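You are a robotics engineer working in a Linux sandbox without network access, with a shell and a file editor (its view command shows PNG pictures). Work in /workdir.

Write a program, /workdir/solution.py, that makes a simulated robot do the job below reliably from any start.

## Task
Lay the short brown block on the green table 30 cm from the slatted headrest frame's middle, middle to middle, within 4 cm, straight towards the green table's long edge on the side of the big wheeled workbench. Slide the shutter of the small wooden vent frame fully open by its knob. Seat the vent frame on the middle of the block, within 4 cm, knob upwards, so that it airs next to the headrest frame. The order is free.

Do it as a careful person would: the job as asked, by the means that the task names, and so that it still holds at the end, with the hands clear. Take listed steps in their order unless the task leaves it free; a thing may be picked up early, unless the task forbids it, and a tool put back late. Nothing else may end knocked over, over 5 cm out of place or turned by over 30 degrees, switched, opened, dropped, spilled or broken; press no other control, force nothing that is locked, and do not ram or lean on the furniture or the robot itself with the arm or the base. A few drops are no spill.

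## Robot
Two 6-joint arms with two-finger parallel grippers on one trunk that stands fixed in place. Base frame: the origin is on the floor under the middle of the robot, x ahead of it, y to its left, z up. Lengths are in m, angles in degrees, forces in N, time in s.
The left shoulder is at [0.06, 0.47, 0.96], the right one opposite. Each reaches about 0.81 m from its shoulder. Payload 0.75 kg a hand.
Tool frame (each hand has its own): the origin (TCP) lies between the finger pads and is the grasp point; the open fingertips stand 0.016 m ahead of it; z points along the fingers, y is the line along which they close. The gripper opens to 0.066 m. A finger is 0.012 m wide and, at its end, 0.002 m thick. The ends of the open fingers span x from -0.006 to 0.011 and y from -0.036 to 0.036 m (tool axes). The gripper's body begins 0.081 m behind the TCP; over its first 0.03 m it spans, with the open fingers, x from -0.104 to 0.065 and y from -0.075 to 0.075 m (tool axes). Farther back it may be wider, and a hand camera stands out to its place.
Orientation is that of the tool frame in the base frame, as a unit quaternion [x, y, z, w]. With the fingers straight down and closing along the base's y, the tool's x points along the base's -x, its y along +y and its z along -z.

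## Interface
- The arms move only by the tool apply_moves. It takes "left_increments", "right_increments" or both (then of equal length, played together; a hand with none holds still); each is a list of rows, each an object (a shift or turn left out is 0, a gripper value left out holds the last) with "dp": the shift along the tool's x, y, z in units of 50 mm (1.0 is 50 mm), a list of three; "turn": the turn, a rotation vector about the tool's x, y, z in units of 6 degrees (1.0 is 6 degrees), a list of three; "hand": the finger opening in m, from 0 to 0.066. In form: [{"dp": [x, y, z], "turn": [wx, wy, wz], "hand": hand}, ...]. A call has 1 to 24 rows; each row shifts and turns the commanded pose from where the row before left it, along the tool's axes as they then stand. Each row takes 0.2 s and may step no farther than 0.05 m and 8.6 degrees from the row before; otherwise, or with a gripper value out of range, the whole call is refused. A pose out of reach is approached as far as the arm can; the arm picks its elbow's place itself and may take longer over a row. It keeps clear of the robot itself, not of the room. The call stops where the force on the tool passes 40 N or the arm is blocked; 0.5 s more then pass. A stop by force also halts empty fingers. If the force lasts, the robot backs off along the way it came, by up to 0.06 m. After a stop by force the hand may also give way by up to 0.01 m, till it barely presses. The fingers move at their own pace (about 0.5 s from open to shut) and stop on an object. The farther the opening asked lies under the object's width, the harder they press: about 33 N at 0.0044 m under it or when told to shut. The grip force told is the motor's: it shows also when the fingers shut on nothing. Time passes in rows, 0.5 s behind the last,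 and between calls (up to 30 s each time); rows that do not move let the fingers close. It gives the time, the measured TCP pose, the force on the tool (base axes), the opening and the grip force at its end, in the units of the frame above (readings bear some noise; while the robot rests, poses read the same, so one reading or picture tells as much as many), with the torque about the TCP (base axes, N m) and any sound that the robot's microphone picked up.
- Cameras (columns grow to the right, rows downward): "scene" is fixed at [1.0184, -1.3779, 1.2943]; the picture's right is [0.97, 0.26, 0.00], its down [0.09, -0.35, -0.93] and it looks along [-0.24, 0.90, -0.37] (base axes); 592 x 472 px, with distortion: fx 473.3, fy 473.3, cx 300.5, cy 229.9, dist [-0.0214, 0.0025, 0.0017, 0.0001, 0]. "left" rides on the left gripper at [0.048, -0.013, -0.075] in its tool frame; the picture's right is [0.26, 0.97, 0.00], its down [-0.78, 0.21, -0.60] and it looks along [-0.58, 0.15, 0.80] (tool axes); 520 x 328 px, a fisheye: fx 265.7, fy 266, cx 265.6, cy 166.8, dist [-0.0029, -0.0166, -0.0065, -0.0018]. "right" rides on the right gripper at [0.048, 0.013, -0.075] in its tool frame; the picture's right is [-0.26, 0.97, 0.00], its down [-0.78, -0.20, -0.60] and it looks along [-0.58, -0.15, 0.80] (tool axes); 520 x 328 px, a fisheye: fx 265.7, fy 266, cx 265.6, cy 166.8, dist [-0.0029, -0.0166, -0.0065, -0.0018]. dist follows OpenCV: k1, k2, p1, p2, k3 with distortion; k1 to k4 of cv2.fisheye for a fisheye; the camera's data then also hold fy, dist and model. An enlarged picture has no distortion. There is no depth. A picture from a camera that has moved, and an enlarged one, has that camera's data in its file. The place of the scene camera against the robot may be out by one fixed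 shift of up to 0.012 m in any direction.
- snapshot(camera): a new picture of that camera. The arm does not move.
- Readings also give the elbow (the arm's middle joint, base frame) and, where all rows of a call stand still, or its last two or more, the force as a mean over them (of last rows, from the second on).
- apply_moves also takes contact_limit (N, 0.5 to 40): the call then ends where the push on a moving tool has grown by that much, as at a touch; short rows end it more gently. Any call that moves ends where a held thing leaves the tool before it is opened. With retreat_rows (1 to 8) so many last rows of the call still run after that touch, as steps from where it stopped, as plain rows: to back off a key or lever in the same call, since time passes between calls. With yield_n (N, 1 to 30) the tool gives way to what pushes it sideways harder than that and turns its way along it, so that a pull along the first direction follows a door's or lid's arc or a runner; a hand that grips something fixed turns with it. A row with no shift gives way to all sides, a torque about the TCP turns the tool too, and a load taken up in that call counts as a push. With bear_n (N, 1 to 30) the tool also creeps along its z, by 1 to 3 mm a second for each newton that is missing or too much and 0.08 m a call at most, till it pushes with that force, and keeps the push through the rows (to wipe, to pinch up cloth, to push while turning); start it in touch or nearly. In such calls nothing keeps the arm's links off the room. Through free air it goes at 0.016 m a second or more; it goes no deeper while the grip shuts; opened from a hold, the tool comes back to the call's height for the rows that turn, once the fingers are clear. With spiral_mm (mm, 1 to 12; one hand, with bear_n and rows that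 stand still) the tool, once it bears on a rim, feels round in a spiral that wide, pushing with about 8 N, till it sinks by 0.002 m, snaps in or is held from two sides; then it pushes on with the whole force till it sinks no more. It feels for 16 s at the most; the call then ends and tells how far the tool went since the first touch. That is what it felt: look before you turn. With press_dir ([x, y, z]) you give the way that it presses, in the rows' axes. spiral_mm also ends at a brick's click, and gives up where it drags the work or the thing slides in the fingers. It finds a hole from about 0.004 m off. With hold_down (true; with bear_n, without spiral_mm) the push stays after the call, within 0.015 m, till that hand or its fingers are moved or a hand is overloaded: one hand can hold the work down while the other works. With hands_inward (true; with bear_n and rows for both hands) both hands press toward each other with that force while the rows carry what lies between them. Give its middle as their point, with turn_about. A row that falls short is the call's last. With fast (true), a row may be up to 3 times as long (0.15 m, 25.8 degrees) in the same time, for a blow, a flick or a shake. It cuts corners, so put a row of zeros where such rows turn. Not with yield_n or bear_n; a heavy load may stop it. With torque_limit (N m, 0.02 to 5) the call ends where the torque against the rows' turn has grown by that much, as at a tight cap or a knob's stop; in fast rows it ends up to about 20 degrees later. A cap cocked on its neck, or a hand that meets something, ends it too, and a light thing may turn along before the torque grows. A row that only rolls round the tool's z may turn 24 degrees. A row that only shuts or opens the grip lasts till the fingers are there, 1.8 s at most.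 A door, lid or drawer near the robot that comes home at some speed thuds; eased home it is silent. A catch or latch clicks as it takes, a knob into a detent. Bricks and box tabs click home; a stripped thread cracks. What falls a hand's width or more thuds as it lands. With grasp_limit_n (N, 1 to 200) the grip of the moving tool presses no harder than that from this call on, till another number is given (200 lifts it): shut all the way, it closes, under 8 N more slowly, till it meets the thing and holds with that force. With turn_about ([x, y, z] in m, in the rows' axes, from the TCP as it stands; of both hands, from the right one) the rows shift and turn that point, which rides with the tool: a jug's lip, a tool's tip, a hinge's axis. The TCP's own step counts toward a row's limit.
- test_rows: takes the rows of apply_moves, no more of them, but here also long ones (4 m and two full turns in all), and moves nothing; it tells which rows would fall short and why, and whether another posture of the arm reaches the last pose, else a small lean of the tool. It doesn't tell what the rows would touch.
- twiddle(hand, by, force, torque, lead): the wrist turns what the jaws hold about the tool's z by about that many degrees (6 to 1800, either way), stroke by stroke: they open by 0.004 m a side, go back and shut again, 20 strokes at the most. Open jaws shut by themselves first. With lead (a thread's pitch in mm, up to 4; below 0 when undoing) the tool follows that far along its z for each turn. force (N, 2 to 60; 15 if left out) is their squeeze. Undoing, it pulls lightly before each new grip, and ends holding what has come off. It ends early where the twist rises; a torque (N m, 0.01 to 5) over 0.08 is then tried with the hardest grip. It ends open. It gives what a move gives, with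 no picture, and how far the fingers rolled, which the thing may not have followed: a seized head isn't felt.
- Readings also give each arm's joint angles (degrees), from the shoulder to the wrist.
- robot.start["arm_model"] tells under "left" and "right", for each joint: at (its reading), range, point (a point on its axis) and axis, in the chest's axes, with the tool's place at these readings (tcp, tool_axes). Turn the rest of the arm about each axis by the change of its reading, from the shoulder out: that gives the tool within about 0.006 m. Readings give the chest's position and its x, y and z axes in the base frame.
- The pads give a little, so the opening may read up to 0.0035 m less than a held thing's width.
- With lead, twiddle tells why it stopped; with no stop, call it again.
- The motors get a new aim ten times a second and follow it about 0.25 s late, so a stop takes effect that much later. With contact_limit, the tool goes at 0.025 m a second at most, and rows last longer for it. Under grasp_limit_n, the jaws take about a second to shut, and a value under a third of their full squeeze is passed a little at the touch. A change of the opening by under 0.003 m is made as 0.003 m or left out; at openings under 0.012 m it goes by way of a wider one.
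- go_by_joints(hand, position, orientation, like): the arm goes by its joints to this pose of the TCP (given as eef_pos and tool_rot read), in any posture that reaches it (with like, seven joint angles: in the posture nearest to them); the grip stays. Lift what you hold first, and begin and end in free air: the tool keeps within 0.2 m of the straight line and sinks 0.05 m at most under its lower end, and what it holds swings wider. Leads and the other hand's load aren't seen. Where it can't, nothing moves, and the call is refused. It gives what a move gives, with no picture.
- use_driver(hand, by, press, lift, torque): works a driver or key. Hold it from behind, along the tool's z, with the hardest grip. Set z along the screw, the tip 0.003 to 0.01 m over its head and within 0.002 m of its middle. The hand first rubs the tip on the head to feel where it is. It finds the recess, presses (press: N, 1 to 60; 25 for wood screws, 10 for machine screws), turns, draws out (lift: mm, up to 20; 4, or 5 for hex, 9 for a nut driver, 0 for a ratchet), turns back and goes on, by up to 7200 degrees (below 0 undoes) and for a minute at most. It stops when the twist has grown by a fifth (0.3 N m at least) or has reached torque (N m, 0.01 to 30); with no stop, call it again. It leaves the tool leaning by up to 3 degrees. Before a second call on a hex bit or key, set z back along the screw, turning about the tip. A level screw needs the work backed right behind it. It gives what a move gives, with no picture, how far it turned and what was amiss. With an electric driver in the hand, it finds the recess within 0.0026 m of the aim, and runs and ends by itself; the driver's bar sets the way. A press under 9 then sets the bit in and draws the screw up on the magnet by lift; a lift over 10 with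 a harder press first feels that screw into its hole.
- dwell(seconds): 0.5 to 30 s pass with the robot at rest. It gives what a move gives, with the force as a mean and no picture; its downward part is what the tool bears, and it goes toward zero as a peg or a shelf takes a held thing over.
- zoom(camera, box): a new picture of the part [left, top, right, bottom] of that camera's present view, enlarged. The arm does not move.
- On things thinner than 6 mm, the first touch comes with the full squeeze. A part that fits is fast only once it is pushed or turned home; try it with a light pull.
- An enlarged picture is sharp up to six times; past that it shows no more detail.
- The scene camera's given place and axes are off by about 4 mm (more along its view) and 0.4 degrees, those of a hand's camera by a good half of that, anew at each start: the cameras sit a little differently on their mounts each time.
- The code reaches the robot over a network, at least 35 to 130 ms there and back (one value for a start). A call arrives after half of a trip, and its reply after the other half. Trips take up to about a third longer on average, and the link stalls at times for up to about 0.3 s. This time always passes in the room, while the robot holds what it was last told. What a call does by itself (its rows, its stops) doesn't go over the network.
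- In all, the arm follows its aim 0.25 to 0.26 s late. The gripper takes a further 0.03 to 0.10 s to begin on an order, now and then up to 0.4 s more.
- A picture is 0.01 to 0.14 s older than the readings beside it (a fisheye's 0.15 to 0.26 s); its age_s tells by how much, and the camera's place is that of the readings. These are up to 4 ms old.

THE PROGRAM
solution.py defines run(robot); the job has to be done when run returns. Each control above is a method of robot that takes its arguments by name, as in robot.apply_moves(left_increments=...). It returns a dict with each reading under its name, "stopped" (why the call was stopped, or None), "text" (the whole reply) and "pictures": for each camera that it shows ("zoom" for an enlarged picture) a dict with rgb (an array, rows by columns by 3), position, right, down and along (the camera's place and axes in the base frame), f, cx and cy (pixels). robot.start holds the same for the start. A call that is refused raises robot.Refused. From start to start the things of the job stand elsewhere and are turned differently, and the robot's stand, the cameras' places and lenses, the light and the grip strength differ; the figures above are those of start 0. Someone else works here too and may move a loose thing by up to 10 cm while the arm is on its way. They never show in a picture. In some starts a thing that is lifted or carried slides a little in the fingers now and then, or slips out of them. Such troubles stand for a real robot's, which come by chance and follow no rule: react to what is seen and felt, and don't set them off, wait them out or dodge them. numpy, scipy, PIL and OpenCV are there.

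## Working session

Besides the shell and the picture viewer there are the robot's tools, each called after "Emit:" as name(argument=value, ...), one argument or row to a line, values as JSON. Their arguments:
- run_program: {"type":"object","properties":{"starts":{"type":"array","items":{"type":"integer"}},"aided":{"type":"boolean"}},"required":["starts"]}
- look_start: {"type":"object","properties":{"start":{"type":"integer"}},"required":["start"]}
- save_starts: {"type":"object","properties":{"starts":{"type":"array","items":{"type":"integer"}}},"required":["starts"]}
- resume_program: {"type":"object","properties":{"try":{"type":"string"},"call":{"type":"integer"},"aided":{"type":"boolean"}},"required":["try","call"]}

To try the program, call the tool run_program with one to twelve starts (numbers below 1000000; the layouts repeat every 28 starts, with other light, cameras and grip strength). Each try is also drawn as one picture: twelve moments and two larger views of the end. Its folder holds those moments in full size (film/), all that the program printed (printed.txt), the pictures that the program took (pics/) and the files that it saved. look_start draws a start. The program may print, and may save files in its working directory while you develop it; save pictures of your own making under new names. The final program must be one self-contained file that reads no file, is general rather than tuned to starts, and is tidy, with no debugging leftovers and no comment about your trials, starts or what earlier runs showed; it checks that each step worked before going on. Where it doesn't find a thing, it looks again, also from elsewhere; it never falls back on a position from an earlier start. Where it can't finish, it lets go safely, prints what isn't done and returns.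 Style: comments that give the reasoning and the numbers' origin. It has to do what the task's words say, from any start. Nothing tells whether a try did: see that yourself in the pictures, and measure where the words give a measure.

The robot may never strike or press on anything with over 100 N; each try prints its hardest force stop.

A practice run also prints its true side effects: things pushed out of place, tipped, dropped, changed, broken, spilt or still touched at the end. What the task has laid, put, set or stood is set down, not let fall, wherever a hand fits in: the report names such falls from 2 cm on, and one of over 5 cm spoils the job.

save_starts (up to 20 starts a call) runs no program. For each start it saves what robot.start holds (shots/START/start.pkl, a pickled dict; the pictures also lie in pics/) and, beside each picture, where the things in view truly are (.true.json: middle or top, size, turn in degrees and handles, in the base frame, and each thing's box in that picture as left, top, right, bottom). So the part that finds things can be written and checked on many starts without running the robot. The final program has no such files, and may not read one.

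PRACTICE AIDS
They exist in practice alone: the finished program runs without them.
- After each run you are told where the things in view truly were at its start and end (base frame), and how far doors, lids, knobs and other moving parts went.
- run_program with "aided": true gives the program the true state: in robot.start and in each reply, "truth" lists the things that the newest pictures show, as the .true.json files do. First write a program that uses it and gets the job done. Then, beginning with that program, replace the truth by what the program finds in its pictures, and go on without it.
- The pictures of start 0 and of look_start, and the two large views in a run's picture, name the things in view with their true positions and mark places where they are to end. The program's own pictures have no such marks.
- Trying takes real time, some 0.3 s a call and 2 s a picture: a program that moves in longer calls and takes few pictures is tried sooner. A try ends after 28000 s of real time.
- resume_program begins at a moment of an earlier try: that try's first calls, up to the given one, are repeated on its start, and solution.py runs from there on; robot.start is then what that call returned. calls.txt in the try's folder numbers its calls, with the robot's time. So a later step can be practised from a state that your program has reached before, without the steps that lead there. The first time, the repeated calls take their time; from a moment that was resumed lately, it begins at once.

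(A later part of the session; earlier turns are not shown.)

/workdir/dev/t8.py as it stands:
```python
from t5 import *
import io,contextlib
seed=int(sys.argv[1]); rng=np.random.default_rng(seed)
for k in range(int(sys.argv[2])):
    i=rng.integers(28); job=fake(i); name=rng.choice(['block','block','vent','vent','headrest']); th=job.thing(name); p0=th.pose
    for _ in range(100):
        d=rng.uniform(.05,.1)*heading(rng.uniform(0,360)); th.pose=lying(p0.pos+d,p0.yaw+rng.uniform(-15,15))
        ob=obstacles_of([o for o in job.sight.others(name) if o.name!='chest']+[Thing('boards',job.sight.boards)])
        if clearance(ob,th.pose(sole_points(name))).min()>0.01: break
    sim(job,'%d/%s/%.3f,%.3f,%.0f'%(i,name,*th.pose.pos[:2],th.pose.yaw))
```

```bash
cd /workdir; cat parts/25_scene.py parts/30_arm.py parts/35_plan.py
```

```text
def find_boards(view):
    """The frame of the three white boards: the middle of their ends by the work
    area, and x along them and the table. None if they don't show. They are
    0.075 m wide, 0.163 m apart and far bluer than the top."""
    step, length = 0.008, 0.6
    points, rgb, clear = view.plan((0.45, 0.0), 1.0 + length, TABLE_Z + 0.028, step)
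    blue = np.log(rgb[..., 2] + 10)
    weight = clear.astype(np.float32)
    local_mean = cv2.GaussianBlur(blue * weight, (0, 0), 10) / (cv2.GaussianBlur(weight, (0, 0), 10) + 1e-3)
    pale = np.tanh((blue - local_mean) / 0.2) * weight
    stencil = view.plan((0.0, 0.0), length, 0.0, step)[0]
    places = points[len(stencil) // 2:, len(stencil) // 2:]

    def match(yaw):
        x, y, _ = np.moveaxis(stencil @ turn("z", yaw), -1, 0)
        tops = (np.abs(wrap(y, 0.163)) < 0.0375) & (np.abs(y) < 0.24)
        stripes = np.where(tops, 1.0, -0.7) * (np.abs(y) < 0.26)
        # The stripes must also end there: 0.1 m before them counts against.
        pattern = stripes * np.select([x < -0.1, x < 0, x < 0.54], [0, -1.5, 1], 0)
        score = cv2.matchTemplate(pale, (pattern / np.abs(pattern).sum()).astype(np.float32), cv2.TM_CCORR)
        # The other ends are 0.9 m farther off, out of the arms' reach.
        ends = places[:len(score), :len(score)]
        score[(ends - [0.45, 0, 0]) @ heading(yaw) < -0.25] = 0
        best = np.unravel_index(score.argmax(), score.shape)
        return float(score[best]), yaw, tuple(ends[best])

    score, yaw, middle = max(map(match, np.arange(0, 360, 6)))
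    score, yaw, middle = max(map(match, yaw + np.arange(-4, 4.1, 0.5)))
    return lying(middle, yaw) if score > 0.15 else None


# ---------------------------------------------------------------- the arms
# Lengths and ranges are those of robot.start["arm_model"]. The six joints turn
# about z, y, y, z, y, z in this order, and the last three meet in the wrist.

SHOULDER = {"left": np.array([0.06, 0.47, 0.96]), "right": np.array([0.06, -0.47, 0.96])}
UPPER_ARM, FOREARM, HAND_LENGTH = np.array([0.06, 0.0, 0.3]), 0.3, 0.2
OPEN = 0.066
# The lowest and highest angles that are planned with: short of the joints' stops,
# of a straight elbow and of a straight wrist, with room for corrections.
LIMITS = np.array([[-135, -80, 32, -120, 14, -160], [135, 67, 168, 120, 118, 160]])
EASY = np.array([[-90, -40, 65, -45, 32, -80], [90, 45, 145, 45, 95, 80]])
REST = np.array([0.0, -25, 95, 0, 85, 0])   # high up, clear of the other arm and of the view
# How far the joints' readings (degrees) and the scene camera's view (m) are commonly out.
BIAS_SPREAD, OFFSET_SPREAD = np.array([1.0, 1.0, 1.3, 3.0, 2.0, 3.5]), 0.01


def joints_for(side, pos, rot):
    """The joint angles for tool poses (arrays of any shape). Out of reach,
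    the elbow is straight, which is at 11 degrees."""
    wrist = pos - HAND_LENGTH * rot[..., 2] - SHOULDER[side]
    out, upper = np.hypot(wrist[..., 0], wrist[..., 1]), np.linalg.norm(UPPER_ARM)
    bend = np.arccos(np.clip(((wrist ** 2).sum(-1) - upper ** 2 - FOREARM ** 2)
                             / (2 * upper * FOREARM), -1, 1))
    swing = np.arctan2(wrist[..., 1], wrist[..., 0])
    lean = (np.arctan2(out, wrist[..., 2])
            - np.arctan2(FOREARM * np.sin(bend), upper + FOREARM * np.cos(bend)))
    forearm = Rotation.from_euler("ZY", np.stack([swing, lean + bend], -1).reshape(-1, 2))
    rest = forearm.inv().as_matrix().reshape(swing.shape + (3, 3)) @ rot
    crank = np.arctan2(UPPER_ARM[0], UPPER_ARM[2])
    return np.degrees(np.stack([swing, lean - crank, bend + crank,
                                np.arctan2(rest[..., 1, 2], rest[..., 0, 2]),
                                np.arccos(np.clip(rest[..., 2, 2], -1, 1)),
                                np.arctan2(rest[..., 2, 1], -rest[..., 2, 0])], -1))


def tool_for(side, joints):
    forearm = turn("ZY", [joints[0], joints[1] + joints[2]])
    rot = forearm @ turn("ZYZ", joints[3:])
    return Pose(SHOULDER[side] + turn("ZY", joints[:2]) @ UPPER_ARM
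                + FOREARM * forearm[:, 2] + HAND_LENGTH * rot[:, 2], rot)


def hand_rot(yaw, tilt):
    """Fingers down and closing across the heading `yaw`, their tips swung
    forward along that heading by `tilt`."""
    return turn("ZY", np.stack([yaw, 180 - tilt], -1).reshape(-1, 2)).reshape(np.shape(yaw) + (3, 3))


def slack(joints):
    """Degrees by which friction keeps each joint behind its command, as measured
    in free moves, less a fifth so that making up for it doesn't overshoot. The
    shoulder's grows with the load of the outstretched arm."""
    return np.array([0.13, 0.5 + 0.25 * np.sin(np.radians(max(joints[1], 0))), 0.32, 0.08, 0.18, 0.08])


class Arm:
    """One arm. It takes and tells tool poses in the frame in which the scene camera
    sees things. Each joint's reading is out by its `bias` and that camera by `offset`.
    Both are learnt whenever the hand's camera sees a thing that the scene camera saw."""

    def __init__(self, robot, side):
        self.robot, self.side = robot, side
        self.bias, self.offset = np.zeros(6), np.zeros(3)
        self.note(robot.start)
        self.anchor()
        self.mount = fit_mount(robot.start["pictures"][side], self.read, self.gap)

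    def note(self, reply):
        self.read = Pose(reply[f"{self.side}_eef_pos"],
                         Rotation.from_quat(reply[f"{self.side}_tool_rot"]).as_matrix())
        self.joints = joints_for(self.side, self.read.pos, self.read.rot)
        self.gap, self.push = reply[f"{self.side}_finger_gap"], reply[f"{self.side}_force"][2]

    def anchor(self):
        """At the start and after a stop, the command lies where the tool is.
        `aim` is where the joints were last meant to be, `sense` the way they last went."""
        self.command, self.aim, self.sense = self.joints, self.joints, np.zeros(6)

    def tool_at(self, joints):
        return tool_for(self.side, joints + self.bias).shifted(self.offset)

    @property
    def tool(self):
        return self.tool_at(self.joints)

    def joints_at(self, target):
        return joints_for(self.side, target.pos - self.offset, target.rot) - self.bias

    def learn(self, seen):
        """Change bias and offset as little as it takes for the tool to be where it was seen."""
        for _ in range(3):
            effects = [self.tool.error_to(self.tool_at(self.joints + 0.01 * change)) / 0.01
                       for change in np.diag(BIAS_SPREAD)] + list(OFFSET_SPREAD * np.eye(6)[:3])
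            shares = np.linalg.lstsq(np.transpose(effects), self.tool.error_to(seen), rcond=None)[0]
            self.bias = self.bias + shares[:6] * BIAS_SPREAD
            self.offset = self.offset + shares[6:] * OFFSET_SPREAD

    def strain(self, targets, give=0.0):
        """0 for an easy posture, 1 more for each joint at its limit, and infinite
        where one lies beyond that by more than `give`."""
        joints = self.joints_at(targets)
        over = np.maximum(((joints[..., None, :] - EASY) / (LIMITS - EASY)).max(-2), 0)
        return np.where(over.max(-1) > 1 + give, np.inf, (over ** 2).sum(-1))

    def view(self):
        picture = self.robot.snapshot(camera=self.side)["pictures"][self.side]
        return View(picture, self.tool * self.mount)

    def play(self, rows):
        """Run rows, 24 to a call. False if the arm was stopped."""
        for first in range(0, len(rows), 24):
            reply = self.robot.apply_moves(**{f"{self.side}_increments": rows[first:first + 24]})
            self.note(reply)
            if reply["stopped"]:
                self.anchor()
                return False
        return True

    def follow(self, path, hand=None, pressing=False):
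        """Take the joints along a path. The command leads each joint by its slack and by
        what it was last found to trail. False if the arm is stopped or stays far behind."""
        lead = self.command - self.aim - slack(self.aim) * self.sense
        last, mark, rows = tool_for(self.side, self.command), self.aim, []
        for joints in path:
            moved = np.abs(joints - mark) > 0.03
            self.sense = np.where(moved, np.sign(joints - mark), self.sense)
            mark = np.where(moved, joints, mark)
            self.command = joints + lead + slack(joints) * self.sense
            for pose in steps_between(last, tool_for(self.side, self.command), 0.048, 8.0):
                step, last = last.inverse() * pose, pose
                rows.append({"dp": (step.pos / 0.05).tolist(), "turn": (turn_vector(step.rot) / 6).tolist()})
        if hand is not None:
            rows[0]["hand"] = hand
        if not self.play(rows + [{"dp": [0, 0, 0]}]):       # a still row lets the arm come to rest
            return False
        # Free, it trails by 15 mm at most. What a touch or a limit holds back is no trailing.
        short = np.linalg.norm(tool_for(self.side, path[-1]).pos - self.read.pos) > 0.03
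        self.aim = path[-1] if pressing or short else self.joints
        return not short

    def move(self, *targets, step=0.02, pressing=False):
        """Go through the targets in straight lines, `step` m in each 0.2 s."""
        path = along([self.tool_at(self.aim), *targets], step, 200 * step)[1:]
        return self.follow([self.joints_at(pose) for pose in path], pressing=pressing)

    def swing(self, joints, hand=None):
        """Go by the joints, well above the table: that passes no awkward posture."""
        count = int(np.abs(joints - self.aim).max() / 5) + 1
        return self.follow(list(np.linspace(self.aim, joints, count + 1)[1:]), hand)

    def settle(self, target, tolerance, step=0.02):
        """Move, then make up what is missing. False if the arm is stopped or can't get there."""
        for _ in range(4):
            error = self.tool.error_to(target)
            if np.linalg.norm(error[:3]) < tolerance and np.linalg.norm(error[3:]) < 1.2:
                break
            if not self.move(target, step=step):
                return False
        return np.linalg.norm(self.tool.pos - target.pos) < 0.012

    def go_to_rest(self):
        if np.abs(self.joints - REST).max() > 8 and not self.swing(REST, OPEN):
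            rest = tool_for(self.side, REST)    # the robot's own way there needs no reckoning of ours
            self.note(self.robot.go_by_joints(hand=self.side, position=rest.pos.tolist(),
                                              orientation=Rotation.from_matrix(rest.rot).as_quat().tolist()))
            self.anchor()

    def bear_down(self, start, deepest, lag, force, drift=0.0):
        """Lower the hand from `start` in steps of 3 mm, each with a share `drift` of a side step,
        till it stays `lag` behind its aim or the push has grown by `force`. A stretched arm
        gives 1 mm for a newton or less and feels little; a folded one takes 4 N for that.
        Returns how far below `start` the aim then is."""
        pushes, heights = [], [self.tool.pos[2]]
        for depth in np.arange(0.003, deepest + 1e-4, 0.003):
            going = self.move(start.shifted(depth * (drift - UP)), step=0.006, pressing=True)
            pushes.append(max(self.push, 3.0))      # going down, friction alone reads 3 N or more
            heights.append(self.tool.pos[2])
            held_back = heights[-1] - (start.pos[2] - depth) > lag and heights[-2] - heights[-1] < 0.0015
            if not going or held_back or pushes[-1] - min(pushes) > force:
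                break
        return depth

    def fingers(self, opening):
        self.play([{"hand": opening}, {"dp": [0, 0, 0]}, {"dp": [0, 0, 0]}])


# ---------------------------------------------------------------- planning

HAND_POINTS = np.array(     # on the open fingers, the gripper's body and the wrist, in the tool frame
    [(0.004, y, 0.016) for y in (-0.036, 0.036)]
    + list(product((-0.012, 0.016), (-0.047, 0.047), (-0.008,)))
    + list(product((-0.025, 0.025), (-0.065, 0.065), (-0.045,)))
    + list(product(np.linspace(-0.104, 0.065, 5), np.linspace(-0.075, 0.075, 4), (-0.081, -0.125)))
    + list(product((-0.04, 0.04), (-0.04, 0.04), (-0.2,))))
LIFT = 0.015    # things are carried this far above what they pass, so a slip does no harm

# Where the fingertips can press on a thing to drag it: the block's top, the vent's rails.
DRAG_POINTS = {"block": list(product((-0.085, -0.04, 0, 0.04, 0.085), (-0.018, 0, 0.018), (0.025,))),
               "vent": list(product((-0.11, -0.055, 0, 0.055, 0.11), (-0.052, 0.052), (0.028,)))}

# `tool` gives the tool's pose for a pose of the thing; `route` holds the thing's poses.
Plan = namedtuple("Plan", "arm tool drags route")


def obstacles_of(things):
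    """Boxes to keep clear of, each as its middle's pose and its half sizes."""
    found = []
    for thing in things:
        low, high = thing.boxes[:, 0:6:2], thing.boxes[:, 1:6:2]
        if thing.name != "chest":       # one box round it all, well down into the table
            low, high = [low.min(0) - 0.05 * UP], [high.max(0)]
        found += [(thing.pose * Pose((a + b) / 2), (b - a) / 2) for a, b in zip(low, high)]
    return found


def clearance(obstacles, points):
    """How far each set of points stays from each obstacle; below 0 inside it."""
    gaps = []
    for pose, half in obstacles:
        beyond = np.abs(pose.inverse()(points)) - half
        # Beside or inside a box only the level distance counts, so that depth is measured sideways.
        gaps.append(np.where(beyond[..., 2] > 0, beyond.max(-1), beyond[..., :2].max(-1)).min(-1))
    return np.stack(gaps, -1)


def sole_points(name):
    """Points every 2 cm round a thing's underside and along its middle."""
    x, y = SIZE[name][0] / 2, SIZE[name][1] / 2
    return np.array([(a, b, 0.0) for a in np.linspace(-x, x, round(100 * x) + 1)
                     for b in np.linspace(-y, y, round(100 * y) + 1 if abs(a) == x else 3)])


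def routes(start, end):
    """Ways between two poses: straight, then turning early or late and with a detour."""
    yield [start, end]
    span = (end.pos - start.pos) * [1, 1, 0]
    for aside, share in product((0, 0.06, -0.06, 0.12, -0.12), (0.5, 0, 1)):
        middle = start.pos + span / 2 + aside * unit(np.cross(UP, span) + 1e-9)
        yield [start, Pose(middle, start.toward(end, share).rot), end]


class Carrying:
    """Finds the easiest way to carry one thing somewhere, past the obstacles.
    Costs are on the scale of Arm.strain."""
    drags = False

    def __init__(self, arms, thing, obstacles):
        self.arms, self.thing, self.obstacles = arms, thing, obstacles
        self.sole = sole_points(thing.name)
        grips, costs = zip(*self.ways_to_hold())
        self.grips, self.grip_costs = stacked(grips), np.array(costs)

    def ways_to_hold(self):
        """Tool poses in the thing's frame, and their costs. Tilting the hand adds
        reach; past 42 degrees its body would touch the thing."""
        def grip(yaw, tilt, x, floor):
            """The pads' middle is over `x`, the fingers' ends 3.5 mm above `floor`."""
            rot = hand_rot(yaw, tilt)
            ends, pads = Pose(rot=rot)([[-0.002, 0, 0.016], [0.010, 0, 0.016]]), rot @ [0.003, 0, 0.004]
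            return Pose([x - pads[0], -pads[1], floor + 0.0035 - ends[:, 2].min()], rot)

        tilts = (-24, -12, 0, 12, 22, 30, 36, 41)
        if self.thing.name == "vent":   # by the knob; pads that lie along the vent bear its weight best
            return [(grip(yaw, tilt, knob_x(self.thing.slide), SHUTTER_TOP),
                     (tilt / 56) ** 2 + 0.35 * heading(yaw)[1] ** 2)
                    for yaw, tilt in product(range(0, 360, 30), tilts)]
        return [(grip(yaw, tilt, x, 0.0), (tilt / 64) ** 2 + (x / 0.035) ** 2)
                for yaw, tilt, x in product((0, 180), tilts, (-0.036, -0.018, 0, 0.018, 0.036))]

    def tools(self, arm, grips, poses):
        return poses * grips

    def moving_costs(self, distance, turning):
        return distance + (turning / 100) ** 2

    def routes(self, end):
        return routes(self.thing.pose, end)

    def efforts(self, spots):
        """The effort of holding the thing at the spots, by arm, spot and grip."""
        return np.array([arm.strain(self.tools(arm, self.grips, spots[:, None]))
                         for arm in self.arms]) + self.grip_costs

    def room(self, poses):
        """The thing's clearances at the poses. It goes round things, never over them."""
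        points = poses[:, None](self.sole)
        low, high = points * [1, 1, 0] + TABLE_Z * UP, points + (SIZE[self.thing.name][2] + LIFT) * UP
        return clearance(self.obstacles, np.concatenate([low, high], 1))

    def can_follow(self, plan, poses, least):
        """Whether the hand gets through the thing's poses, and away upwards from each."""
        tools = plan.tool(poses)
        return ((clearance(self.obstacles, tools[:, None](HAND_POINTS)) >= least).all()
                and np.isfinite(plan.arm.strain(tools) + plan.arm.strain(tools.shifted(0.1 * UP), 0.1)).all())

    def plan(self, arm, grip, route):
        return Plan(self.arms[arm], partial(self.tools, self.arms[arm], self.grips[grip]), self.drags, route)

    def best(self, spots, costs):
        """The cheapest plan to one of the spots, given each spot's own cost, and what it costs."""
        start = stacked([self.thing.pose])
        crowding = np.maximum(1 - self.room(spots) / 0.04, 0).max(-1)
        costs = (costs + np.where(crowding > 0.75, np.inf, 2 * crowding ** 2) + self.moving_costs(
            np.linalg.norm(spots.pos - start.pos, axis=-1), np.abs(wrap(spots.yaw - start.yaw))))
        least = np.minimum(self.room(start)[0] - 0.003, 0.01)       # it may begin close to something
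        taking = self.efforts(start)
        for arm, _, grip in np.argwhere(np.isfinite(taking)):
            if not self.can_follow(self.plan(arm, grip, None), start, least):
                taking[arm, 0, grip] = np.inf
        total, clear = taking + self.efforts(spots) + costs[:, None], {}
        for index in np.argsort(total, axis=None)[:5000]:
            arm, spot, grip = np.unravel_index(index, total.shape)
            if total[arm, spot, grip] == np.inf or len(clear) > 300:    # this bounds the time taken
                break
            plan = self.plan(arm, grip, None)
            if not self.can_follow(plan, spots[[spot]], least):
                continue
            if spot not in clear:
                stepped = [(route, stacked(along(route, 0.025, 10))) for route in self.routes(spots[spot])]
                clear[spot] = [(route, poses) for route, poses in stepped if (self.room(poses) >= least).all()]
            for route, poses in clear[spot]:
                if self.can_follow(plan, poses, least):
                    return total[arm, spot, grip], plan._replace(route=route)
        return np.inf, None

    def onward(self, stops, goals, costs):
        """The cost of carrying the thing on from each stop to the best of the goals."""
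        arriving = (self.efforts(goals) + costs[:, None]).min(1, keepdims=True)
        return (self.efforts(stops) + arriving).min((0, 2))

    def sliding(self):
        """The easiest plan for drawing the vent's knob to the open end, and a little beyond."""
        route = [self.thing.pose, self.thing.pose * Pose([TRAVEL - self.thing.slide + 0.015, 0, 0])]
        total = self.efforts(stacked(route)).sum(1)
        plans = (self.plan(*np.unravel_index(index, total.shape), route) for index in np.argsort(total, axis=None))
        return next((plan for plan in plans if self.can_follow(plan, stacked(along(route, 0.03, 10)), 0.008)), None)


class Dragging(Carrying):
    """A thing too far off to be gripped is drawn nearer by the shut fingertips on its top."""
    drags = True

    def ways_to_hold(self):
        return [(Pose(point), 0.75 + (point[0] / 0.1) ** 2 + (point[1] / 0.03) ** 2)
                for point in DRAG_POINTS[self.thing.name]]

    def tools(self, arm, grips, poses):
        """The fingers point away from the shoulder, tilted as is easiest at that reach."""
        tips = poses(grips.pos)
        out = tips - SHOULDER[arm.side] - arm.offset
        tilt = np.interp(np.hypot(out[..., 0], out[..., 1]), (0.35, 0.55, 0.64, 0.69, 0.72), (0, 18, 29, 38, 50))
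        rot = hand_rot(bearing(out), tilt)
        return Pose(tips - rot @ [0.009, 0, 0.016], rot)

    def moving_costs(self, distance, turning):
        return 12 * distance

    def routes(self, end):
        return [[self.thing.pose, end]]
```

```bash
cd /workdir; cat parts/40_sight.py
```

```text
# ---------------------------------------------------------- finding things

GOOD = 0.75     # the least quality of a fit that is believed
NAMES = ("headrest", "vent", "block")   # large to small, so that none is taken for part of another
SLIDES = np.linspace(0, TRAVEL, 6)


def all_yaws(name):
    return np.arange(0, 360 if name == "vent" else 180, 9)


def examine(view, guess, reach, yaws, slides, others, pivot=None, lean=0.5):
    """The best fit of a thing near the guess. Each 45 degrees of yaw get a try."""
    best = Thing(guess.name, guess.pose, guess.slide)
    for some in np.array_split(yaws, int(np.ptp(yaws) // 45) + 1):
        for rough in islice(rough_matches(view, guess, reach, some, slides, others), 1):
            thing = fit(view, rough, rough.pose.pos if pivot is None else pivot, lean, 0.01, others)
            best = max(best, thing, key=lambda t: t.quality)
    return best


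def examine_near(view, expected, reach, others, pivot=None, lean=0.5):
    """The best fit of a thing that lies about as expected."""
    thing = fit(view, expected, expected.pose.pos if pivot is None else pivot, lean, 0.01, others)
    if thing.support > 0.9 and thing.shown > 0.3:
        return thing
    yaws = expected.pose.yaw + np.arange(-20, 21, 5)
    slides = SLIDES if expected.name == "vent" else [0.0]
    other = examine(view, expected, reach, yaws, slides, others, pivot, lean)
    return other if other.quality > thing.quality + 0.05 and other.support > thing.support else thing


def bears_out(seen, expected):
    """A glimpse is enough for a thing that shows just where it should be."""
    return seen.quality > GOOD or (seen.support > 0.65 and seen.shown > 0.25
                                   and apart(seen.pose.pos, expected.pose.pos) < 0.015)


def at_rest(thing):
    """A thing that seems level lies flat on the table or, the vent, on the block."""
    if thing.name == "vent" and thing.pose.tilt > 3.5:
        return thing
    raised = thing.name == "vent" and thing.pose.pos[2] > (TABLE_Z + BLOCK_TOP) / 2
    return thing.at(lying(thing.pose.pos, thing.pose.yaw, BLOCK_TOP if raised else TABLE_Z))


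class Sight:
    """Keeps track of the things, with the scene camera and at need with a hand's."""

    def __init__(self, robot, arms):
        self.robot, self.arms = robot, arms
        self.things, self.boards = {}, None
        self.height_error = 0.0     # of the scene camera
        self.whole = View(robot.start["pictures"]["scene"])

    @property
    def chest(self):
        return Thing("chest", Pose(np.mean([arm.offset for arm in self.arms], 0) * [1, 1, 0]))

    def others(self, name):
        return [self.chest] + [thing for thing in self.things.values() if thing.name != name]

    def scene_view(self, picture):
        view = View(picture)
        view.camera = view.camera.shifted(-self.height_error * UP)
        return view

    def look_round(self):
        self.whole = self.scene_view(self.robot.snapshot(camera="scene")["pictures"]["scene"])

    def close_up(self, thing):
        """An enlarged scene picture of 0.46 m round a thing, or of the border next to it."""
        view = self.whole
        width = 0.46 * view.focal[0] / np.linalg.norm(thing.pose.pos - view.camera.pos)
        half = view.size / 2 * np.clip(width / view.size[0], 1 / 6, 1)
        middle = np.clip(view.project(thing.pose.pos), half, view.size - half)
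        box = [int(value) for value in (*(middle - half), *(middle + half))]
        return self.scene_view(self.robot.zoom(camera="scene", box=box)["pictures"]["zoom"])

    def scene_fit(self, name):
        """A thing by the scene camera: where it was expected, else anywhere in reach."""
        expected, others = self.things.get(name), self.others(name)
        if expected:
            view = self.close_up(expected)
            for lean in (0.5, 6.0) if name == "vent" else (0.5,):   # it may lean on the block
                thing = examine_near(view, expected, 0.12, others, lean=lean)
                if bears_out(thing, expected):
                    return thing
        # Shut, the vent looks much like an open one turned round: keep to the slide known.
        slides = [expected.slide if expected else 0.0]
        self.look_round()
        anywhere = Thing(name, lying((0.45, 0.0), 0.0))
        for guess in islice(rough_matches(self.whole, anywhere, 0.9, all_yaws(name), slides, others), 4):
            thing = examine(self.close_up(guess), guess, 0.08, all_yaws(name), slides, others)
            if thing.quality > GOOD:
                return thing
        return None

    def hover_over(self, place, arms):
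        """Bring the camera of the handiest of the arms over a place. Returns that arm, or None."""
        options = []
        for arm, tilt, height in product(arms, range(-40, 51, 10), (0.17, 0.24)):
            rot = hand_rot(bearing(place - SHOULDER[arm.side]), tilt)
            # The camera sees best what lies a little beyond the fingers' line.
            tool = Pose(place, rot) * Pose([0.08, 0, -height / np.cos(np.radians(tilt))])
            if clearance(obstacles_of([self.chest]), tool(HAND_POINTS)).min() > 0.04:
                options.append((arm.strain(tool) + abs(tilt) / 50 - height, arm, tool))
        cost, arm, tool = min(options, key=lambda option: option[0], default=(np.inf, None, None))
        if cost == np.inf:
            return None
        self.rest(but=arm)
        arm.swing(arm.joints_at(tool), OPEN)
        return arm

    def look_from_above(self, expected):
        """A thing by a hand's camera right above it, where the wrist's errors matter least."""
        arm = self.hover_over(expected.pose.pos, self.arms)
        if arm is None:
            return None
        thing = examine_near(arm.view(), expected, 0.12, self.others(expected.name), arm.tool.pos, 2.0)
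        return thing if thing.support > GOOD and thing.shown > 0.35 else None

    def hand_fit(self, name):
        """A thing by a hand's camera: where it was expected, else all over the work area."""
        expected = self.things.get(name)
        thing = expected and self.look_from_above(expected)
        places = [expected.pose.pos] if expected else []
        places += [self.boards([x, y, 0]) for x in (-0.27, -0.12, -0.42) for y in (-0.3, 0.3, 0, -0.55, 0.55)]
        for place in places:
            arm = None if thing else self.hover_over(place, self.arms)
            if arm:
                guess = examine(arm.view(), Thing(name, lying(place, 0.0)), 0.24, all_yaws(name),
                                [expected.slide if expected else 0.0], self.others(name), arm.tool.pos, 3.0)
                thing = guess.support > GOOD and guess.shown > 0.25 and self.look_from_above(at_rest(guess))
        return thing or None

    def rest(self, but=None):
        for arm in self.arms:
            if arm is not but:
                arm.go_to_rest()

    def first_look(self):
        """Find what the scene camera shows. All of it lies on the table, which tells
        how far that camera's height is out."""
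        for name in NAMES:
            thing = self.scene_fit(name)
            if thing:
                self.things[name] = thing
        if self.things:
            self.height_error += np.median([thing.pose.pos[2] - TABLE_Z for thing in self.things.values()])
        self.things = {name: thing.at(lying(thing.pose.pos, thing.pose.yaw))
                       for name, thing in self.things.items()}
        self.look_round()
        self.boards = find_boards(self.whole)

    def align_arms(self):
        """Let each hand look at the thing nearest to it, so that plans count with its errors."""
        for arm in self.arms:
            for thing in sorted(self.things.values(), key=lambda t: apart(t.pose.pos, SHOULDER[arm.side])):
                if self.hover_over(thing.pose.pos, [arm]) and self.meet(arm, thing, 0.045, 3.0):
                    break

    def survey(self):
        """Find all things anew, with the arms out of the way. Returns the names of those not found."""
        missing = []
        for name in NAMES:
            self.rest()
            if name == "block" and self.block_is_covered():
                self.was_moved(name, 0.15)
                continue
            thing = self.scene_fit(name) or self.hand_fit(name)
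            if thing:
                self.things[name] = at_rest(thing)
            else:
                missing.append(name)
        return missing

    def block_is_covered(self):
        """The vent hides a block that it lies on, but by its height shows that it is there."""
        vent, block = self.things.get("vent"), self.things.get("block")
        return (vent and block and vent.pose.pos[2] > TABLE_Z + 0.005
                and apart(vent.pose.pos, block.pose.pos) < 0.15)

    def was_moved(self, name, shown):
        """Whether the scene camera shows that share of a thing, and elsewhere than it was."""
        expected = self.things[name]
        seen = examine_near(self.close_up(expected), expected, 0.12, self.others(name))
        if seen.support < 0.85 or seen.shown < shown or apart(seen.pose.pos, expected.pose.pos) < 0.015:
            return False
        self.things[name] = at_rest(seen)
        return True

    def meet(self, arm, thing, limit, lean):
        """Look at a thing with the hand's camera and set the arm's frame by it.
        False if it isn't within `limit` of where it should be: then it was moved."""
        seen = examine_near(arm.view(), thing, 0.05, self.others(thing.name), arm.tool.pos, lean)
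        tool = thing.pose * seen.pose.inverse() * arm.tool
        twist = np.linalg.norm(arm.read.error_to(tool)[3:])
        if (seen.support < GOOD or seen.shown < 0.25 or np.linalg.norm(tool.pos - arm.tool.pos) > limit
                or twist > 14):     # the readings are out by up to 8 degrees
            return False
        thing.slide = seen.slide
        arm.learn(tool)
        for other in self.arms:     # the scene camera's error is common to both arms
            if not other.bias.any():
                other.offset = tool.pos - arm.read.pos
        return True
```

```bash
cd /workdir; cat parts/50_job.py; cat dev/tail.py dev/lg.sh dev/ed.py build.sh; grep -v "^     " dev/r1.txt | grep -v "\[\] *$"; grep -c "rel" dev/r1.txt; pgrep -af t8.py
```

```text
# ----------------------------------------------------------------- the job

LAY, SLIDE, SEAT = "lay the block", "open the shutter", "seat the vent"
SPACING = 0.30      # from the headrest's middle to the block's
NEAR = 0.022        # of the 4 cm allowed, the rest is kept for errors of measurement
GRIPPED = {"block": (0.054, 0.0625), "vent": (0.016, 0.026)}    # the openings read on them
OPENING = {"block": OPEN, "vent": 0.05}     # the knob leaves room, the vent's rails less


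def opening_way(thing):
    """Whatever pushes on the knob of an open shutter has to push it this way, or it would close."""
    return thing.pose.rot[:, 0] * (thing.slide > TRAVEL / 2)


class Job:
    def __init__(self, robot):
        self.arms = [Arm(robot, "left"), Arm(robot, "right")]
        self.sight = Sight(robot, self.arms)
        self.table = self.area = None
        self.misses = 0

    def thing(self, name):
        return self.sight.things[name]

    def note_table(self):
        """The workbench stands on the left as one looks along the table from the work
        area to the boards. The boards lie within 3 degrees of the table's axis; a
        headrest that lies like them is square to the table and gives it more exactly."""
        boards = self.sight.boards
        skew = wrap(self.thing("headrest").pose.yaw - boards.yaw, 90)
        self.table = lying(boards.pos, boards.yaw + (skew if abs(skew) < 4 else 0))
        # Between things that lie on the table there is table, to put things down on.
        corners = self.table.inverse()(np.vstack([thing.corners() for thing in self.sight.things.values()]))
        self.area = corners.min(0)[:2], corners.max(0)[:2]

    @property
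    def goal(self):
        return self.thing("headrest").pose.pos + SPACING * self.table.rot[:, 1]

    def undone(self):
        """The steps of the task that don't hold, by the last survey."""
        block, vent = self.thing("block"), self.thing("vent")
        seated = vent.pose.pos[2] == BLOCK_TOP and apart(vent.pose.pos, block.pose.pos) < NEAR + 0.006
        done = {LAY: apart(block.pose.pos, self.goal) < NEAR, SLIDE: vent.slide > TRAVEL - 0.005, SEAT: seated}
        return [step for step, holds in done.items() if not holds]

    # -- choosing the next move

    def planner(self, thing, kind=Carrying, ignoring="block"):
        """The vent is lifted over the block; all else is in a thing's way."""
        others = [other for other in self.sight.others(thing.name) if kind.drags and other.name == "block"
                  or other.name != ignoring]
        return kind(self.arms, thing, obstacles_of(others + [Thing("boards", self.sight.boards)]))

    def stops(self, thing, turnings, keep_free):
        """Poses all over the work area in which a thing can be left for the while."""
        low, high = self.area
        places = self.table([(x, y, 0) for x in np.arange(low[0], high[0], 0.03)
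                             for y in np.arange(low[1], high[1], 0.03)])
        spots = stacked([lying(place, thing.pose.yaw + turning) for place in places
                         for turning in turnings if apart(place, thing.pose.pos) > 0.04])
        soles = spots[:, None](sole_points(thing.name))
        within = self.table.inverse()(soles)[..., :2]
        fits = ((within > low - 0.01) & (within < high + 0.01)).all((1, 2))
        if thing.name == "vent":
            blocks = [self.thing("block")] + [Thing("block", pose) for pose in keep_free]
            fits &= clearance(obstacles_of(blocks), soles).min(-1) > 0.035
        return spots[fits]

    def seating_cost(self, yaw):
        """How awkward it is to bring the open vent to the goal at this yaw."""
        vent = Thing("vent", lying(self.goal, yaw, BLOCK_TOP), TRAVEL)
        holding = self.planner(vent).best(stacked([vent.pose]), np.zeros(1))[0] / 2
        return min(holding + (wrap(yaw - self.thing("vent").pose.yaw) / 100) ** 2, 3)

    def goals(self, name):
        """The poses in which a thing may end, and their costs."""
        block, found = self.thing("block").pose, []
        if name == "block":
            # It should lie so that the vent goes along it.
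            for yaw in block.yaw + np.arange(0, 180, 15):
                seating = min(self.seating_cost(yaw), self.seating_cost(yaw + 180))
                found += [(lying(self.goal, yaw + flip), seating) for flip in (0, 180)]
        else:
            # Open, the vent's weight lies 25 mm toward the knob. Along the block that is
            # well borne; the more it lies across, the more it is set back for that.
            middle = self.goal if LAY in self.undone() else block.pos
            for turning in range(0, 360, 15):
                across, yaw = abs(heading(turning)[1]), block.yaw + turning
                found.append((lying(middle - 0.016 * across * heading(yaw), yaw, BLOCK_TOP), 2.5 * across ** 2))
        # For the sake of reach or room, either may be put 12 mm aside.
        found += [(pose.shifted(0.012 * heading(way)), cost + 1.2) for pose, cost in found for way in range(0, 360, 60)]
        poses, costs = zip(*found)
        return stacked(poses), np.array(costs) - min(costs)

    def plan_stop(self, thing, goals, ignoring="block", keep_free=()):
        """The best way to a stop from which the thing can go on to its goals. A stop
        with no such way on costs 14: it is a last resort, to try again from there."""
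        options = [(np.inf, None)]
        for kind, turnings in ((Carrying, range(0, 360, 30)), (Dragging, [0])):
            stops = self.stops(thing, turnings, keep_free)
            if not len(stops.pos):
                continue
            onward = np.minimum(self.planner(thing).onward(stops, *goals) + 1.5, 14)
            for _ in range(4):
                cost, plan = self.planner(thing, kind, ignoring).best(stops, onward)
                if plan is None:
                    break
                # That estimate knows nothing of obstacles, so the way on is planned in full.
                stop = plan.route[-1]
                off = np.linalg.norm(stops.pos - stop.pos, axis=-1) + np.abs(wrap(stops.yaw - stop.yaw))
                full = min(self.planner(thing.at(stop), Carrying, ignoring).best(*goals)[0] + 1.5, 14)
                options.append((cost - onward[off.argmin()] + full, plan))
                if full < 14 or onward[off.argmin()] == 14:
                    break
                onward[off < 0.05] = 14
        return min(options, key=lambda option: option[0])

    def plan_move(self, thing, ignoring="block"):
        """Straight to the goal, or by way of a stop where that is much easier or the only way."""
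        goals = self.goals(thing.name)
        options = [self.planner(thing, Carrying, ignoring).best(*goals)]
        if options[0][0] > 3:
            options.append(self.plan_stop(thing, goals, ignoring))
        if options[0][0] > 3 and thing.name == "block":
            # Dragging is inexact, so it takes the block all the way only where little else does.
            straight = stacked([lying(self.goal, thing.pose.yaw)])
            options.append(self.planner(thing, Dragging, ignoring).best(straight, np.array([6.0])))
        return min(options, key=lambda option: option[0])[1]

    def step(self, undone):
        """Do the next thing that is needed. False if there is no way to."""
        block, vent, keep_free = self.thing("block"), self.thing("vent"), []
        if LAY in undone:
            plan = None if self.sight.block_is_covered() else self.plan_move(block)
            if plan:
                return self.shift(block, plan)
            plan = self.plan_move(block, ignoring="vent")
            if plan:        # so the vent is in the way
                keep_free = along(plan.route, 0.05, 30) + [lying(self.goal, plan.route[-1].yaw)]
            elif SLIDE not in undone:
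                return False
        if undone == [SEAT]:
            return self.shift(vent, self.plan_move(vent))
        # Pressing on its knob would tip a vent that lies across the block or askew.
        lengthwise = SEAT not in undone and abs(wrap(vent.pose.yaw - block.pose.yaw, 180)) < 25
        if not keep_free and (vent.pose.pos[2] == TABLE_Z or lengthwise):
            plan = self.planner(vent).sliding()
            if plan:
                return self.open_shutter(vent, plan)
        return self.shift(vent, self.plan_stop(vent, self.goals("vent"), keep_free=keep_free)[1])

    # -- moves

    def approach(self, thing, plan):
        """Bring the open hand down to its grip, looking again as it comes nearer."""
        arm = plan.arm

        def above(height):
            return plan.tool(thing.pose).shifted(height * UP)

        self.sight.rest(but=arm)
        arm.swing(arm.joints_at(above(0.11)), OPEN)
        # Scene camera and arm disagree by up to 2 cm; a miss again and again may be more of that.
        if not self.sight.meet(arm, thing, 0.025 + 0.01 * self.misses, 3.0):
            return self.missed(f"the {thing.name} is not where it was seen")
        if arm.strain(plan.tool(stacked(plan.route)), 0.1).max() == np.inf:
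            return self.missed(f"the {thing.name} lies farther off than it seemed")
        # At 28 mm the tips are just clear of it. The block leaves 3 mm on each side.
        spare = 0.0012 if thing.name == "block" and not plan.drags else 0.004
        for height in (0.06, 0.038, 0.029, 0.028, 0.028, 0.028, 0.028):
            if not arm.settle(above(height), spare + (height - 0.028) / 4 + 0.001):
                return self.missed(f"the hand can't get over the {thing.name}")
            if not self.sight.meet(arm, thing, 0.018, 1.0):
                return self.missed(f"the {thing.name} is not where it was seen")
            error = (above(height).inverse() * arm.tool).pos
            if height < 0.03 and abs(error[1]) < spare and np.linalg.norm(error) < 0.004:
                break
        if plan.drags or OPENING[thing.name] < OPEN:
            arm.fingers(0.0 if plan.drags else OPENING[thing.name])
        for _ in range(2):
            arm.move(above(0.0), step=0.007)
            short = arm.tool.pos[2] - above(0.0).pos[2]
            if not 0.002 < short < 0.012:
                break
        return short < 0.012 or self.missed(f"the fingers landed on the {thing.name}")

    def missed(self, what):
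        print(f"Trouble: {what}.")
        self.misses += 1
        return False

    def holds(self, arm, thing):
        low, high = GRIPPED[thing.name]
        return low < arm.gap < high

    def grasp(self, thing, plan):
        if not self.approach(thing, plan):
            return False
        plan.arm.fingers(0.0)
        return self.holds(plan.arm, thing) or self.missed(f"the fingers didn't get the {thing.name}")

    def withdraw(self, arm, thing):
        """Take any push off the tool, open the fingers and go straight up."""
        held = self.holds(arm, thing)
        arm.move(arm.tool.shifted(0.002 * held * opening_way(thing)), step=0.01, pressing=True)
        if held:
            arm.fingers(OPENING[thing.name])
        tool = arm.tool
        arm.move(tool.shifted(0.035 * UP), step=0.009)
        arm.move(tool.shifted(0.1 * UP))

    def shift(self, thing, plan):
        if plan is None:
            return False
        print(f"{'Dragging' if plan.drags else 'Carrying'} the {thing.name} with the {plan.arm.side} hand.")
        if plan.drags and self.approach(thing, plan):
            self.drag(thing, plan)
        elif not plan.drags and self.grasp(thing, plan):
            self.carry(thing, plan)
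        self.withdraw(plan.arm, thing)
        return True

    def drag(self, thing, plan):
        # Some 8 N are enough for the tips to take it along.
        depth = plan.arm.bear_down(plan.tool(thing.pose), 0.012, 0.007, 8)
        tools = [plan.tool(pose).shifted(-depth * UP) for pose in along(plan.route, 0.02, 10)]
        plan.arm.move(*tools, step=0.01, pressing=True)
        thing.pose = plan.route[-1]

    def held_pose(self, arm, thing, held):
        """The thing in the tool's frame, seen anew: it may have sagged or slid."""
        seen = fit(arm.view(), thing.at(arm.tool * held), arm.tool.pos, 4.0, 0.005, self.sight.others(thing.name))
        return arm.tool.inverse() * seen.pose if seen.support > GOOD and seen.shown > 0.2 else held

    def flight(self, thing, route):
        """The route in steps of 2 cm, just above the table and, near the block, above that."""
        poses = stacked([lying(pose.pos, pose.yaw) for pose in along(route, 0.02, 7)])
        room = clearance(obstacles_of([self.thing("block")]), poses[:, None](sole_points(thing.name)))[:, 0]
        floors = np.where((room < 0.06) & (thing.name == "vent"), BLOCK_TOP, TABLE_Z)
        return [lying(pose.pos, pose.yaw, floor + LIFT) for pose, floor in zip(poses, floors)]

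    def carry(self, thing, plan):
        """Lift the gripped thing a little, take it along the route and set it down."""
        arm, end = plan.arm, plan.route[-1]
        gripped = held = arm.tool.inverse() * thing.pose

        def tool_at(pose):
            """The tool pose that puts the thing there, making up for a sag of up to 6 degrees."""
            sag = np.linalg.norm(turn_vector(held.rot @ gripped.rot.T))
            rot = pose.rot @ gripped.toward(held, min(1, 6 / (sag + 1e-6))).rot.T
            corners = thing.at(Pose(rot=rot) * held).corners()
            return Pose([*(pose.pos - rot @ held.pos)[:2], pose.pos[2] - corners[:, 2].min()], rot)

        # The way goes in short stages: after each the grip is checked and the height made good.
        flight, going = self.flight(thing, plan.route), True
        for stage in [flight[:1]] + [flight[k:k + 4] for k in range(1, len(flight), 4)]:
            going = arm.move(*map(tool_at, stage), step=0.012) and self.holds(arm, thing)
            if going:
                held = self.held_pose(arm, thing, held)
                going = arm.settle(tool_at(stage[-1]), 0.004, 0.012) and self.holds(arm, thing)
            thing.pose = arm.tool * held
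            if going and end.pos[2] == BLOCK_TOP and self.sight.was_moved("block", 0.4):
                going = self.missed("the block was moved")
            if not going:
                break
        thing.pose = lying(thing.pose.pos, thing.pose.yaw, end.pos[2] if going else TABLE_Z)
        if not self.holds(arm, thing):
            self.missed(f"the {thing.name} slipped out of the fingers")
            return
        if not going:
            self.missed(f"the {thing.name} is set down on its way")
        # From 6 mm above, down to a touch of some 5 N.
        start = tool_at(end if going else thing.pose).shifted(0.006 * UP - 0.008 * opening_way(thing))
        arm.move(start, step=0.006)
        arm.bear_down(start, 0.024 if going else 0.045, 0.004, 5, 0.7 * opening_way(thing))

    def open_shutter(self, vent, plan):
        arm = plan.arm
        print(f"Opening the shutter with the {arm.side} hand.")
        if self.grasp(vent, plan):
            # The frame would slide sooner than its shutter, unless pressed on the table
            # with about 14 N. At the stop it does come along, which shows that it is reached.
            start, axis = arm.tool, vent.pose.rot[:, 0]
            pressed = start.shifted(-arm.bear_down(start, 0.015, 0.013, 12) * UP)
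            wanted = TRAVEL - vent.slide + 0.005
            for beyond in (0.0, 0.007, 0.014, 0.021):
                going = arm.move(pressed.shifted((wanted + beyond) * axis), step=0.008, pressing=True)
                gone = (arm.tool.pos - start.pos) @ axis
                if gone > wanted or not going or not self.holds(arm, vent):
                    break
            slide = min(vent.slide + gone, TRAVEL)
            vent.pose, vent.slide = vent.pose.shifted((vent.slide + gone - slide) * axis), slide
        self.withdraw(arm, vent)
        return True

    def do(self):
        """Look, do what is next needed, and look again. Returns what isn't done."""
        sight, undone = self.sight, [LAY, SLIDE, SEAT]
        sight.rest()
        for _ in range(3):
            if sight.boards is None:
                sight.first_look()
        if sight.boards is None:
            print("Trouble: the table's boards don't show, so its direction is unknown.")
            return undone
        sight.align_arms()
        for _ in range(18):     # three to five moves do it; the others are for mishaps
            missing = sight.survey()
            if missing:
                missing = sight.survey()
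            if missing:
                print(f"Trouble: the {missing[0]} can't be found.")
                break
            if self.table is None:
                self.note_table()
            undone = self.undone()
            if not undone:
                break
            if not self.step(undone):
                print("Trouble: no way of going on is within reach.")
                break
        return undone


def run(robot):
    job = Job(robot)
    undone = job.do()
    job.sight.rest()
    print("Not done: " + ", ".join(undone) + "." if undone else "The job is done.")


# ======== DEV TAIL ========
import time as _time, pickle as _pickle, traceback as _tb
np.set_printoptions(precision=4, suppress=True, linewidth=220)
_run, _LOG, _PICS, _T = run, [], [], {"t": 0, "truth": {}}
_print = print
def L(*a): _LOG.append("%6.1f " % _T["t"] + " ".join(str(x) for x in a))
def print(*a):
    L("PRINT", *a); _print("%.0f" % _T["t"], *a)
_NM = {'seasoned sample': 'block', 'sliding vent': 'vent', 'cabin headrest': 'headrest'}
class _Proxy:
    def __init__(s, r):
        s.r, s.start, s.Refused = r, r.start, r.Refused; s.note(r.start); s.n = 0
    def note(s, rep):
        _T["t"] = rep.get("t", _T["t"])
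        for x in rep.get("truth") or []:
            if x["name"] in _NM and "centre" in x: _T["truth"][_NM[x["name"]]] = x
            if x["name"] == "second vent shutter": _T["slide"] = x.get("now")
    def __getattr__(s, name):
        def call(**kw):
            rep = getattr(s.r, name)(**kw); s.note(rep); s.n += 1; _T["n"] = s.n
            if name == "apply_moves":
                side = "left" if "left_increments" in kw else "right"
                extra = [l for l in rep["text"].split("\n") if l and not l.startswith(("left", "right", "chest", "t:", "stops so far"))]
                L("   #%d" % s.n, side[0], len(kw[side + "_increments"]), "rows", rep[side + "_eef_pos"], "F", rep[side + "_force"], "gap", rep[side + "_finger_gap"], rep["stopped"] or "", extra or "")
            else:
                L("   #%d" % s.n, name, kw)
            return rep
        return call
def _tr(name):
    x = _T["truth"].get(name)
    return "" if not x else "TRUE %s yaw %s tilt %s %s" % (x["centre"], x.get("yaw"), x.get("tilt"), _T.get("slide") if name == "vent" else "")
def _th(t):
    return "None" if t is None else "%s %s yaw %.1f tilt %.1f slide %.4f sup %.2f shown %.2f" % (t.name, t.pose.pos, t.pose.yaw, t.pose.tilt, t.slide, t.support, t.shown)
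def _wrap(cls, name, after):
    f = getattr(cls, name)
    def g(self, *a, **k):
        out = f(self, *a, **k); after(self, out, *a, **k); return out
    setattr(cls, name, g)
def _draw(view, thing, tag):
    im = np.ascontiguousarray(np.clip(view.rgb, 0, 255).astype(np.uint8)[:, :, ::-1])
    for u in view.project(thing.pose(outline(thing, view.camera.pos)[0])):
        if abs(u).max() < 3000: cv2.circle(im, (int(u[0] * 16), int(u[1] * 16)), 12, (0, 0, 255), -1, cv2.LINE_AA, 4)
    cv2.putText(im, "%s %.2f %.2f" % (tag, thing.support, thing.shown), (5, 18), 0, 0.55, (255, 0, 255), 2)
    _PICS.append((tag, cv2.imencode(".jpg", im)[1]))
_en = examine_near
def examine_near(view, expected, *a, **k):
    t = _en(view, expected, *a, **k); L("  near", _th(t)); _draw(view, t, "#%d" % _T["n"]); return t
_wrap(Sight, "scene_fit", lambda s, out, name: L("scene_fit", name, _th(out), _tr(name)))
_wrap(Sight, "hand_fit", lambda s, out, name: (L("hand_fit", name, _th(out), _tr(name)), _print("hand_fit", name, out is not None)))
_wrap(Sight, "meet", lambda s, out, arm, thing, *a: L("meet", out, "bias", arm.bias.round(1), "offset", (arm.offset * 1e3).round(1), "tool in thing", (thing.pose.inverse()(arm.tool.pos) * 1e3).round(1), _tr(thing.name)))
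_wrap(Arm, "settle", lambda s, out, target, *a: L("settle", out, "err", ((s.tool.pos - target.pos) * 1e3).round(1), turn_vector(s.tool.rot @ target.rot.T).round(1), "q", s.joints.round(0)))
_wrap(Job, "held_pose", lambda s, out, arm, thing, held: L("held", "same" if out is held else "", (out.pos * 1e3).round(1), "->", _th(thing.at(arm.tool * out)), _tr(thing.name)))
_wrap(Job, "note_table", lambda s, out: _print("goal", s.goal, "table %.1f boards %.1f" % (s.table.yaw, s.sight.boards.yaw)))
_wrap(Job, "undone", lambda s, out: None)
def _desc(self, th, plan):
    tools = plan.tool(stacked(plan.route)); g = th.pose.inverse() * tools[0]
    L('PLAN %s tilt %.0f at %s yaw %.0f via %d dyaw %.0f to %s q %s' % (plan.arm.side[0], np.degrees(np.arcsin(-g.rot[2, 0])), (g.pos * 1e3).round(), bearing(-g.rot[:, 0]), len(plan.route) - 2, wrap(plan.route[-1].yaw - plan.route[0].yaw), plan.route[-1].pos, plan.arm.joints_at(tools)[[0, -1]].round(0).tolist()))
_ap = Job.approach
def _approach(self, th, plan):
    _desc(self, th, plan); return _ap(self, th, plan)
Job.approach = _approach
def run(robot):
    t0 = _time.process_time()
    try:
        _run(_Proxy(robot))
    except Exception:
        L(_tb.format_exc()); _print(_tb.format_exc()[-900:])
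    finally:
        _print("calls", _T.get("n"), "cpu %.0f" % (_time.process_time() - t0))
        open("dev.log", "w").write("\n".join(_LOG) + "\n")
        _pickle.dump(_PICS, open("fits.pkl", "wb"))
#!/bin/bash
# lg.sh run start from to [grep -v pattern]
awk -v a=$3 -v b=$4 '$1+0>=a && $1+0<=b' /workdir/runs/$1_start$2/dev.log | grep -v "snapshot\|zoom" | grep -v "${5:-zzzz}" | cut -c1-${W:-200}
def sub(path, old, new, count=1):
    path='/workdir/'+path; s=open(path).read(); assert old in s, (path, old); open(path,'w').write(s.replace(old,new,count))
def between(path, a, b, new):
    path='/workdir/'+path; s=open(path).read(); i=s.index(a); j=s.index(b,i); open(path,'w').write(s[:i]+new+s[j:])
GEO,VIS,SCN,ARM,PLAN,SIGHT,JOB=['parts/%s.py'%n for n in ('10_geometry','20_vision','25_scene','30_arm','35_plan','40_sight','50_job')]
#!/bin/bash
# ./build.sh [dev]
cd /workdir; cat parts/*.py > solution.py
[ "$1" = dev ] && cat dev/tail.py >> solution.py
python3 -c "import ast;ast.parse(open('solution.py').read())" && wc -l solution.py
80
```

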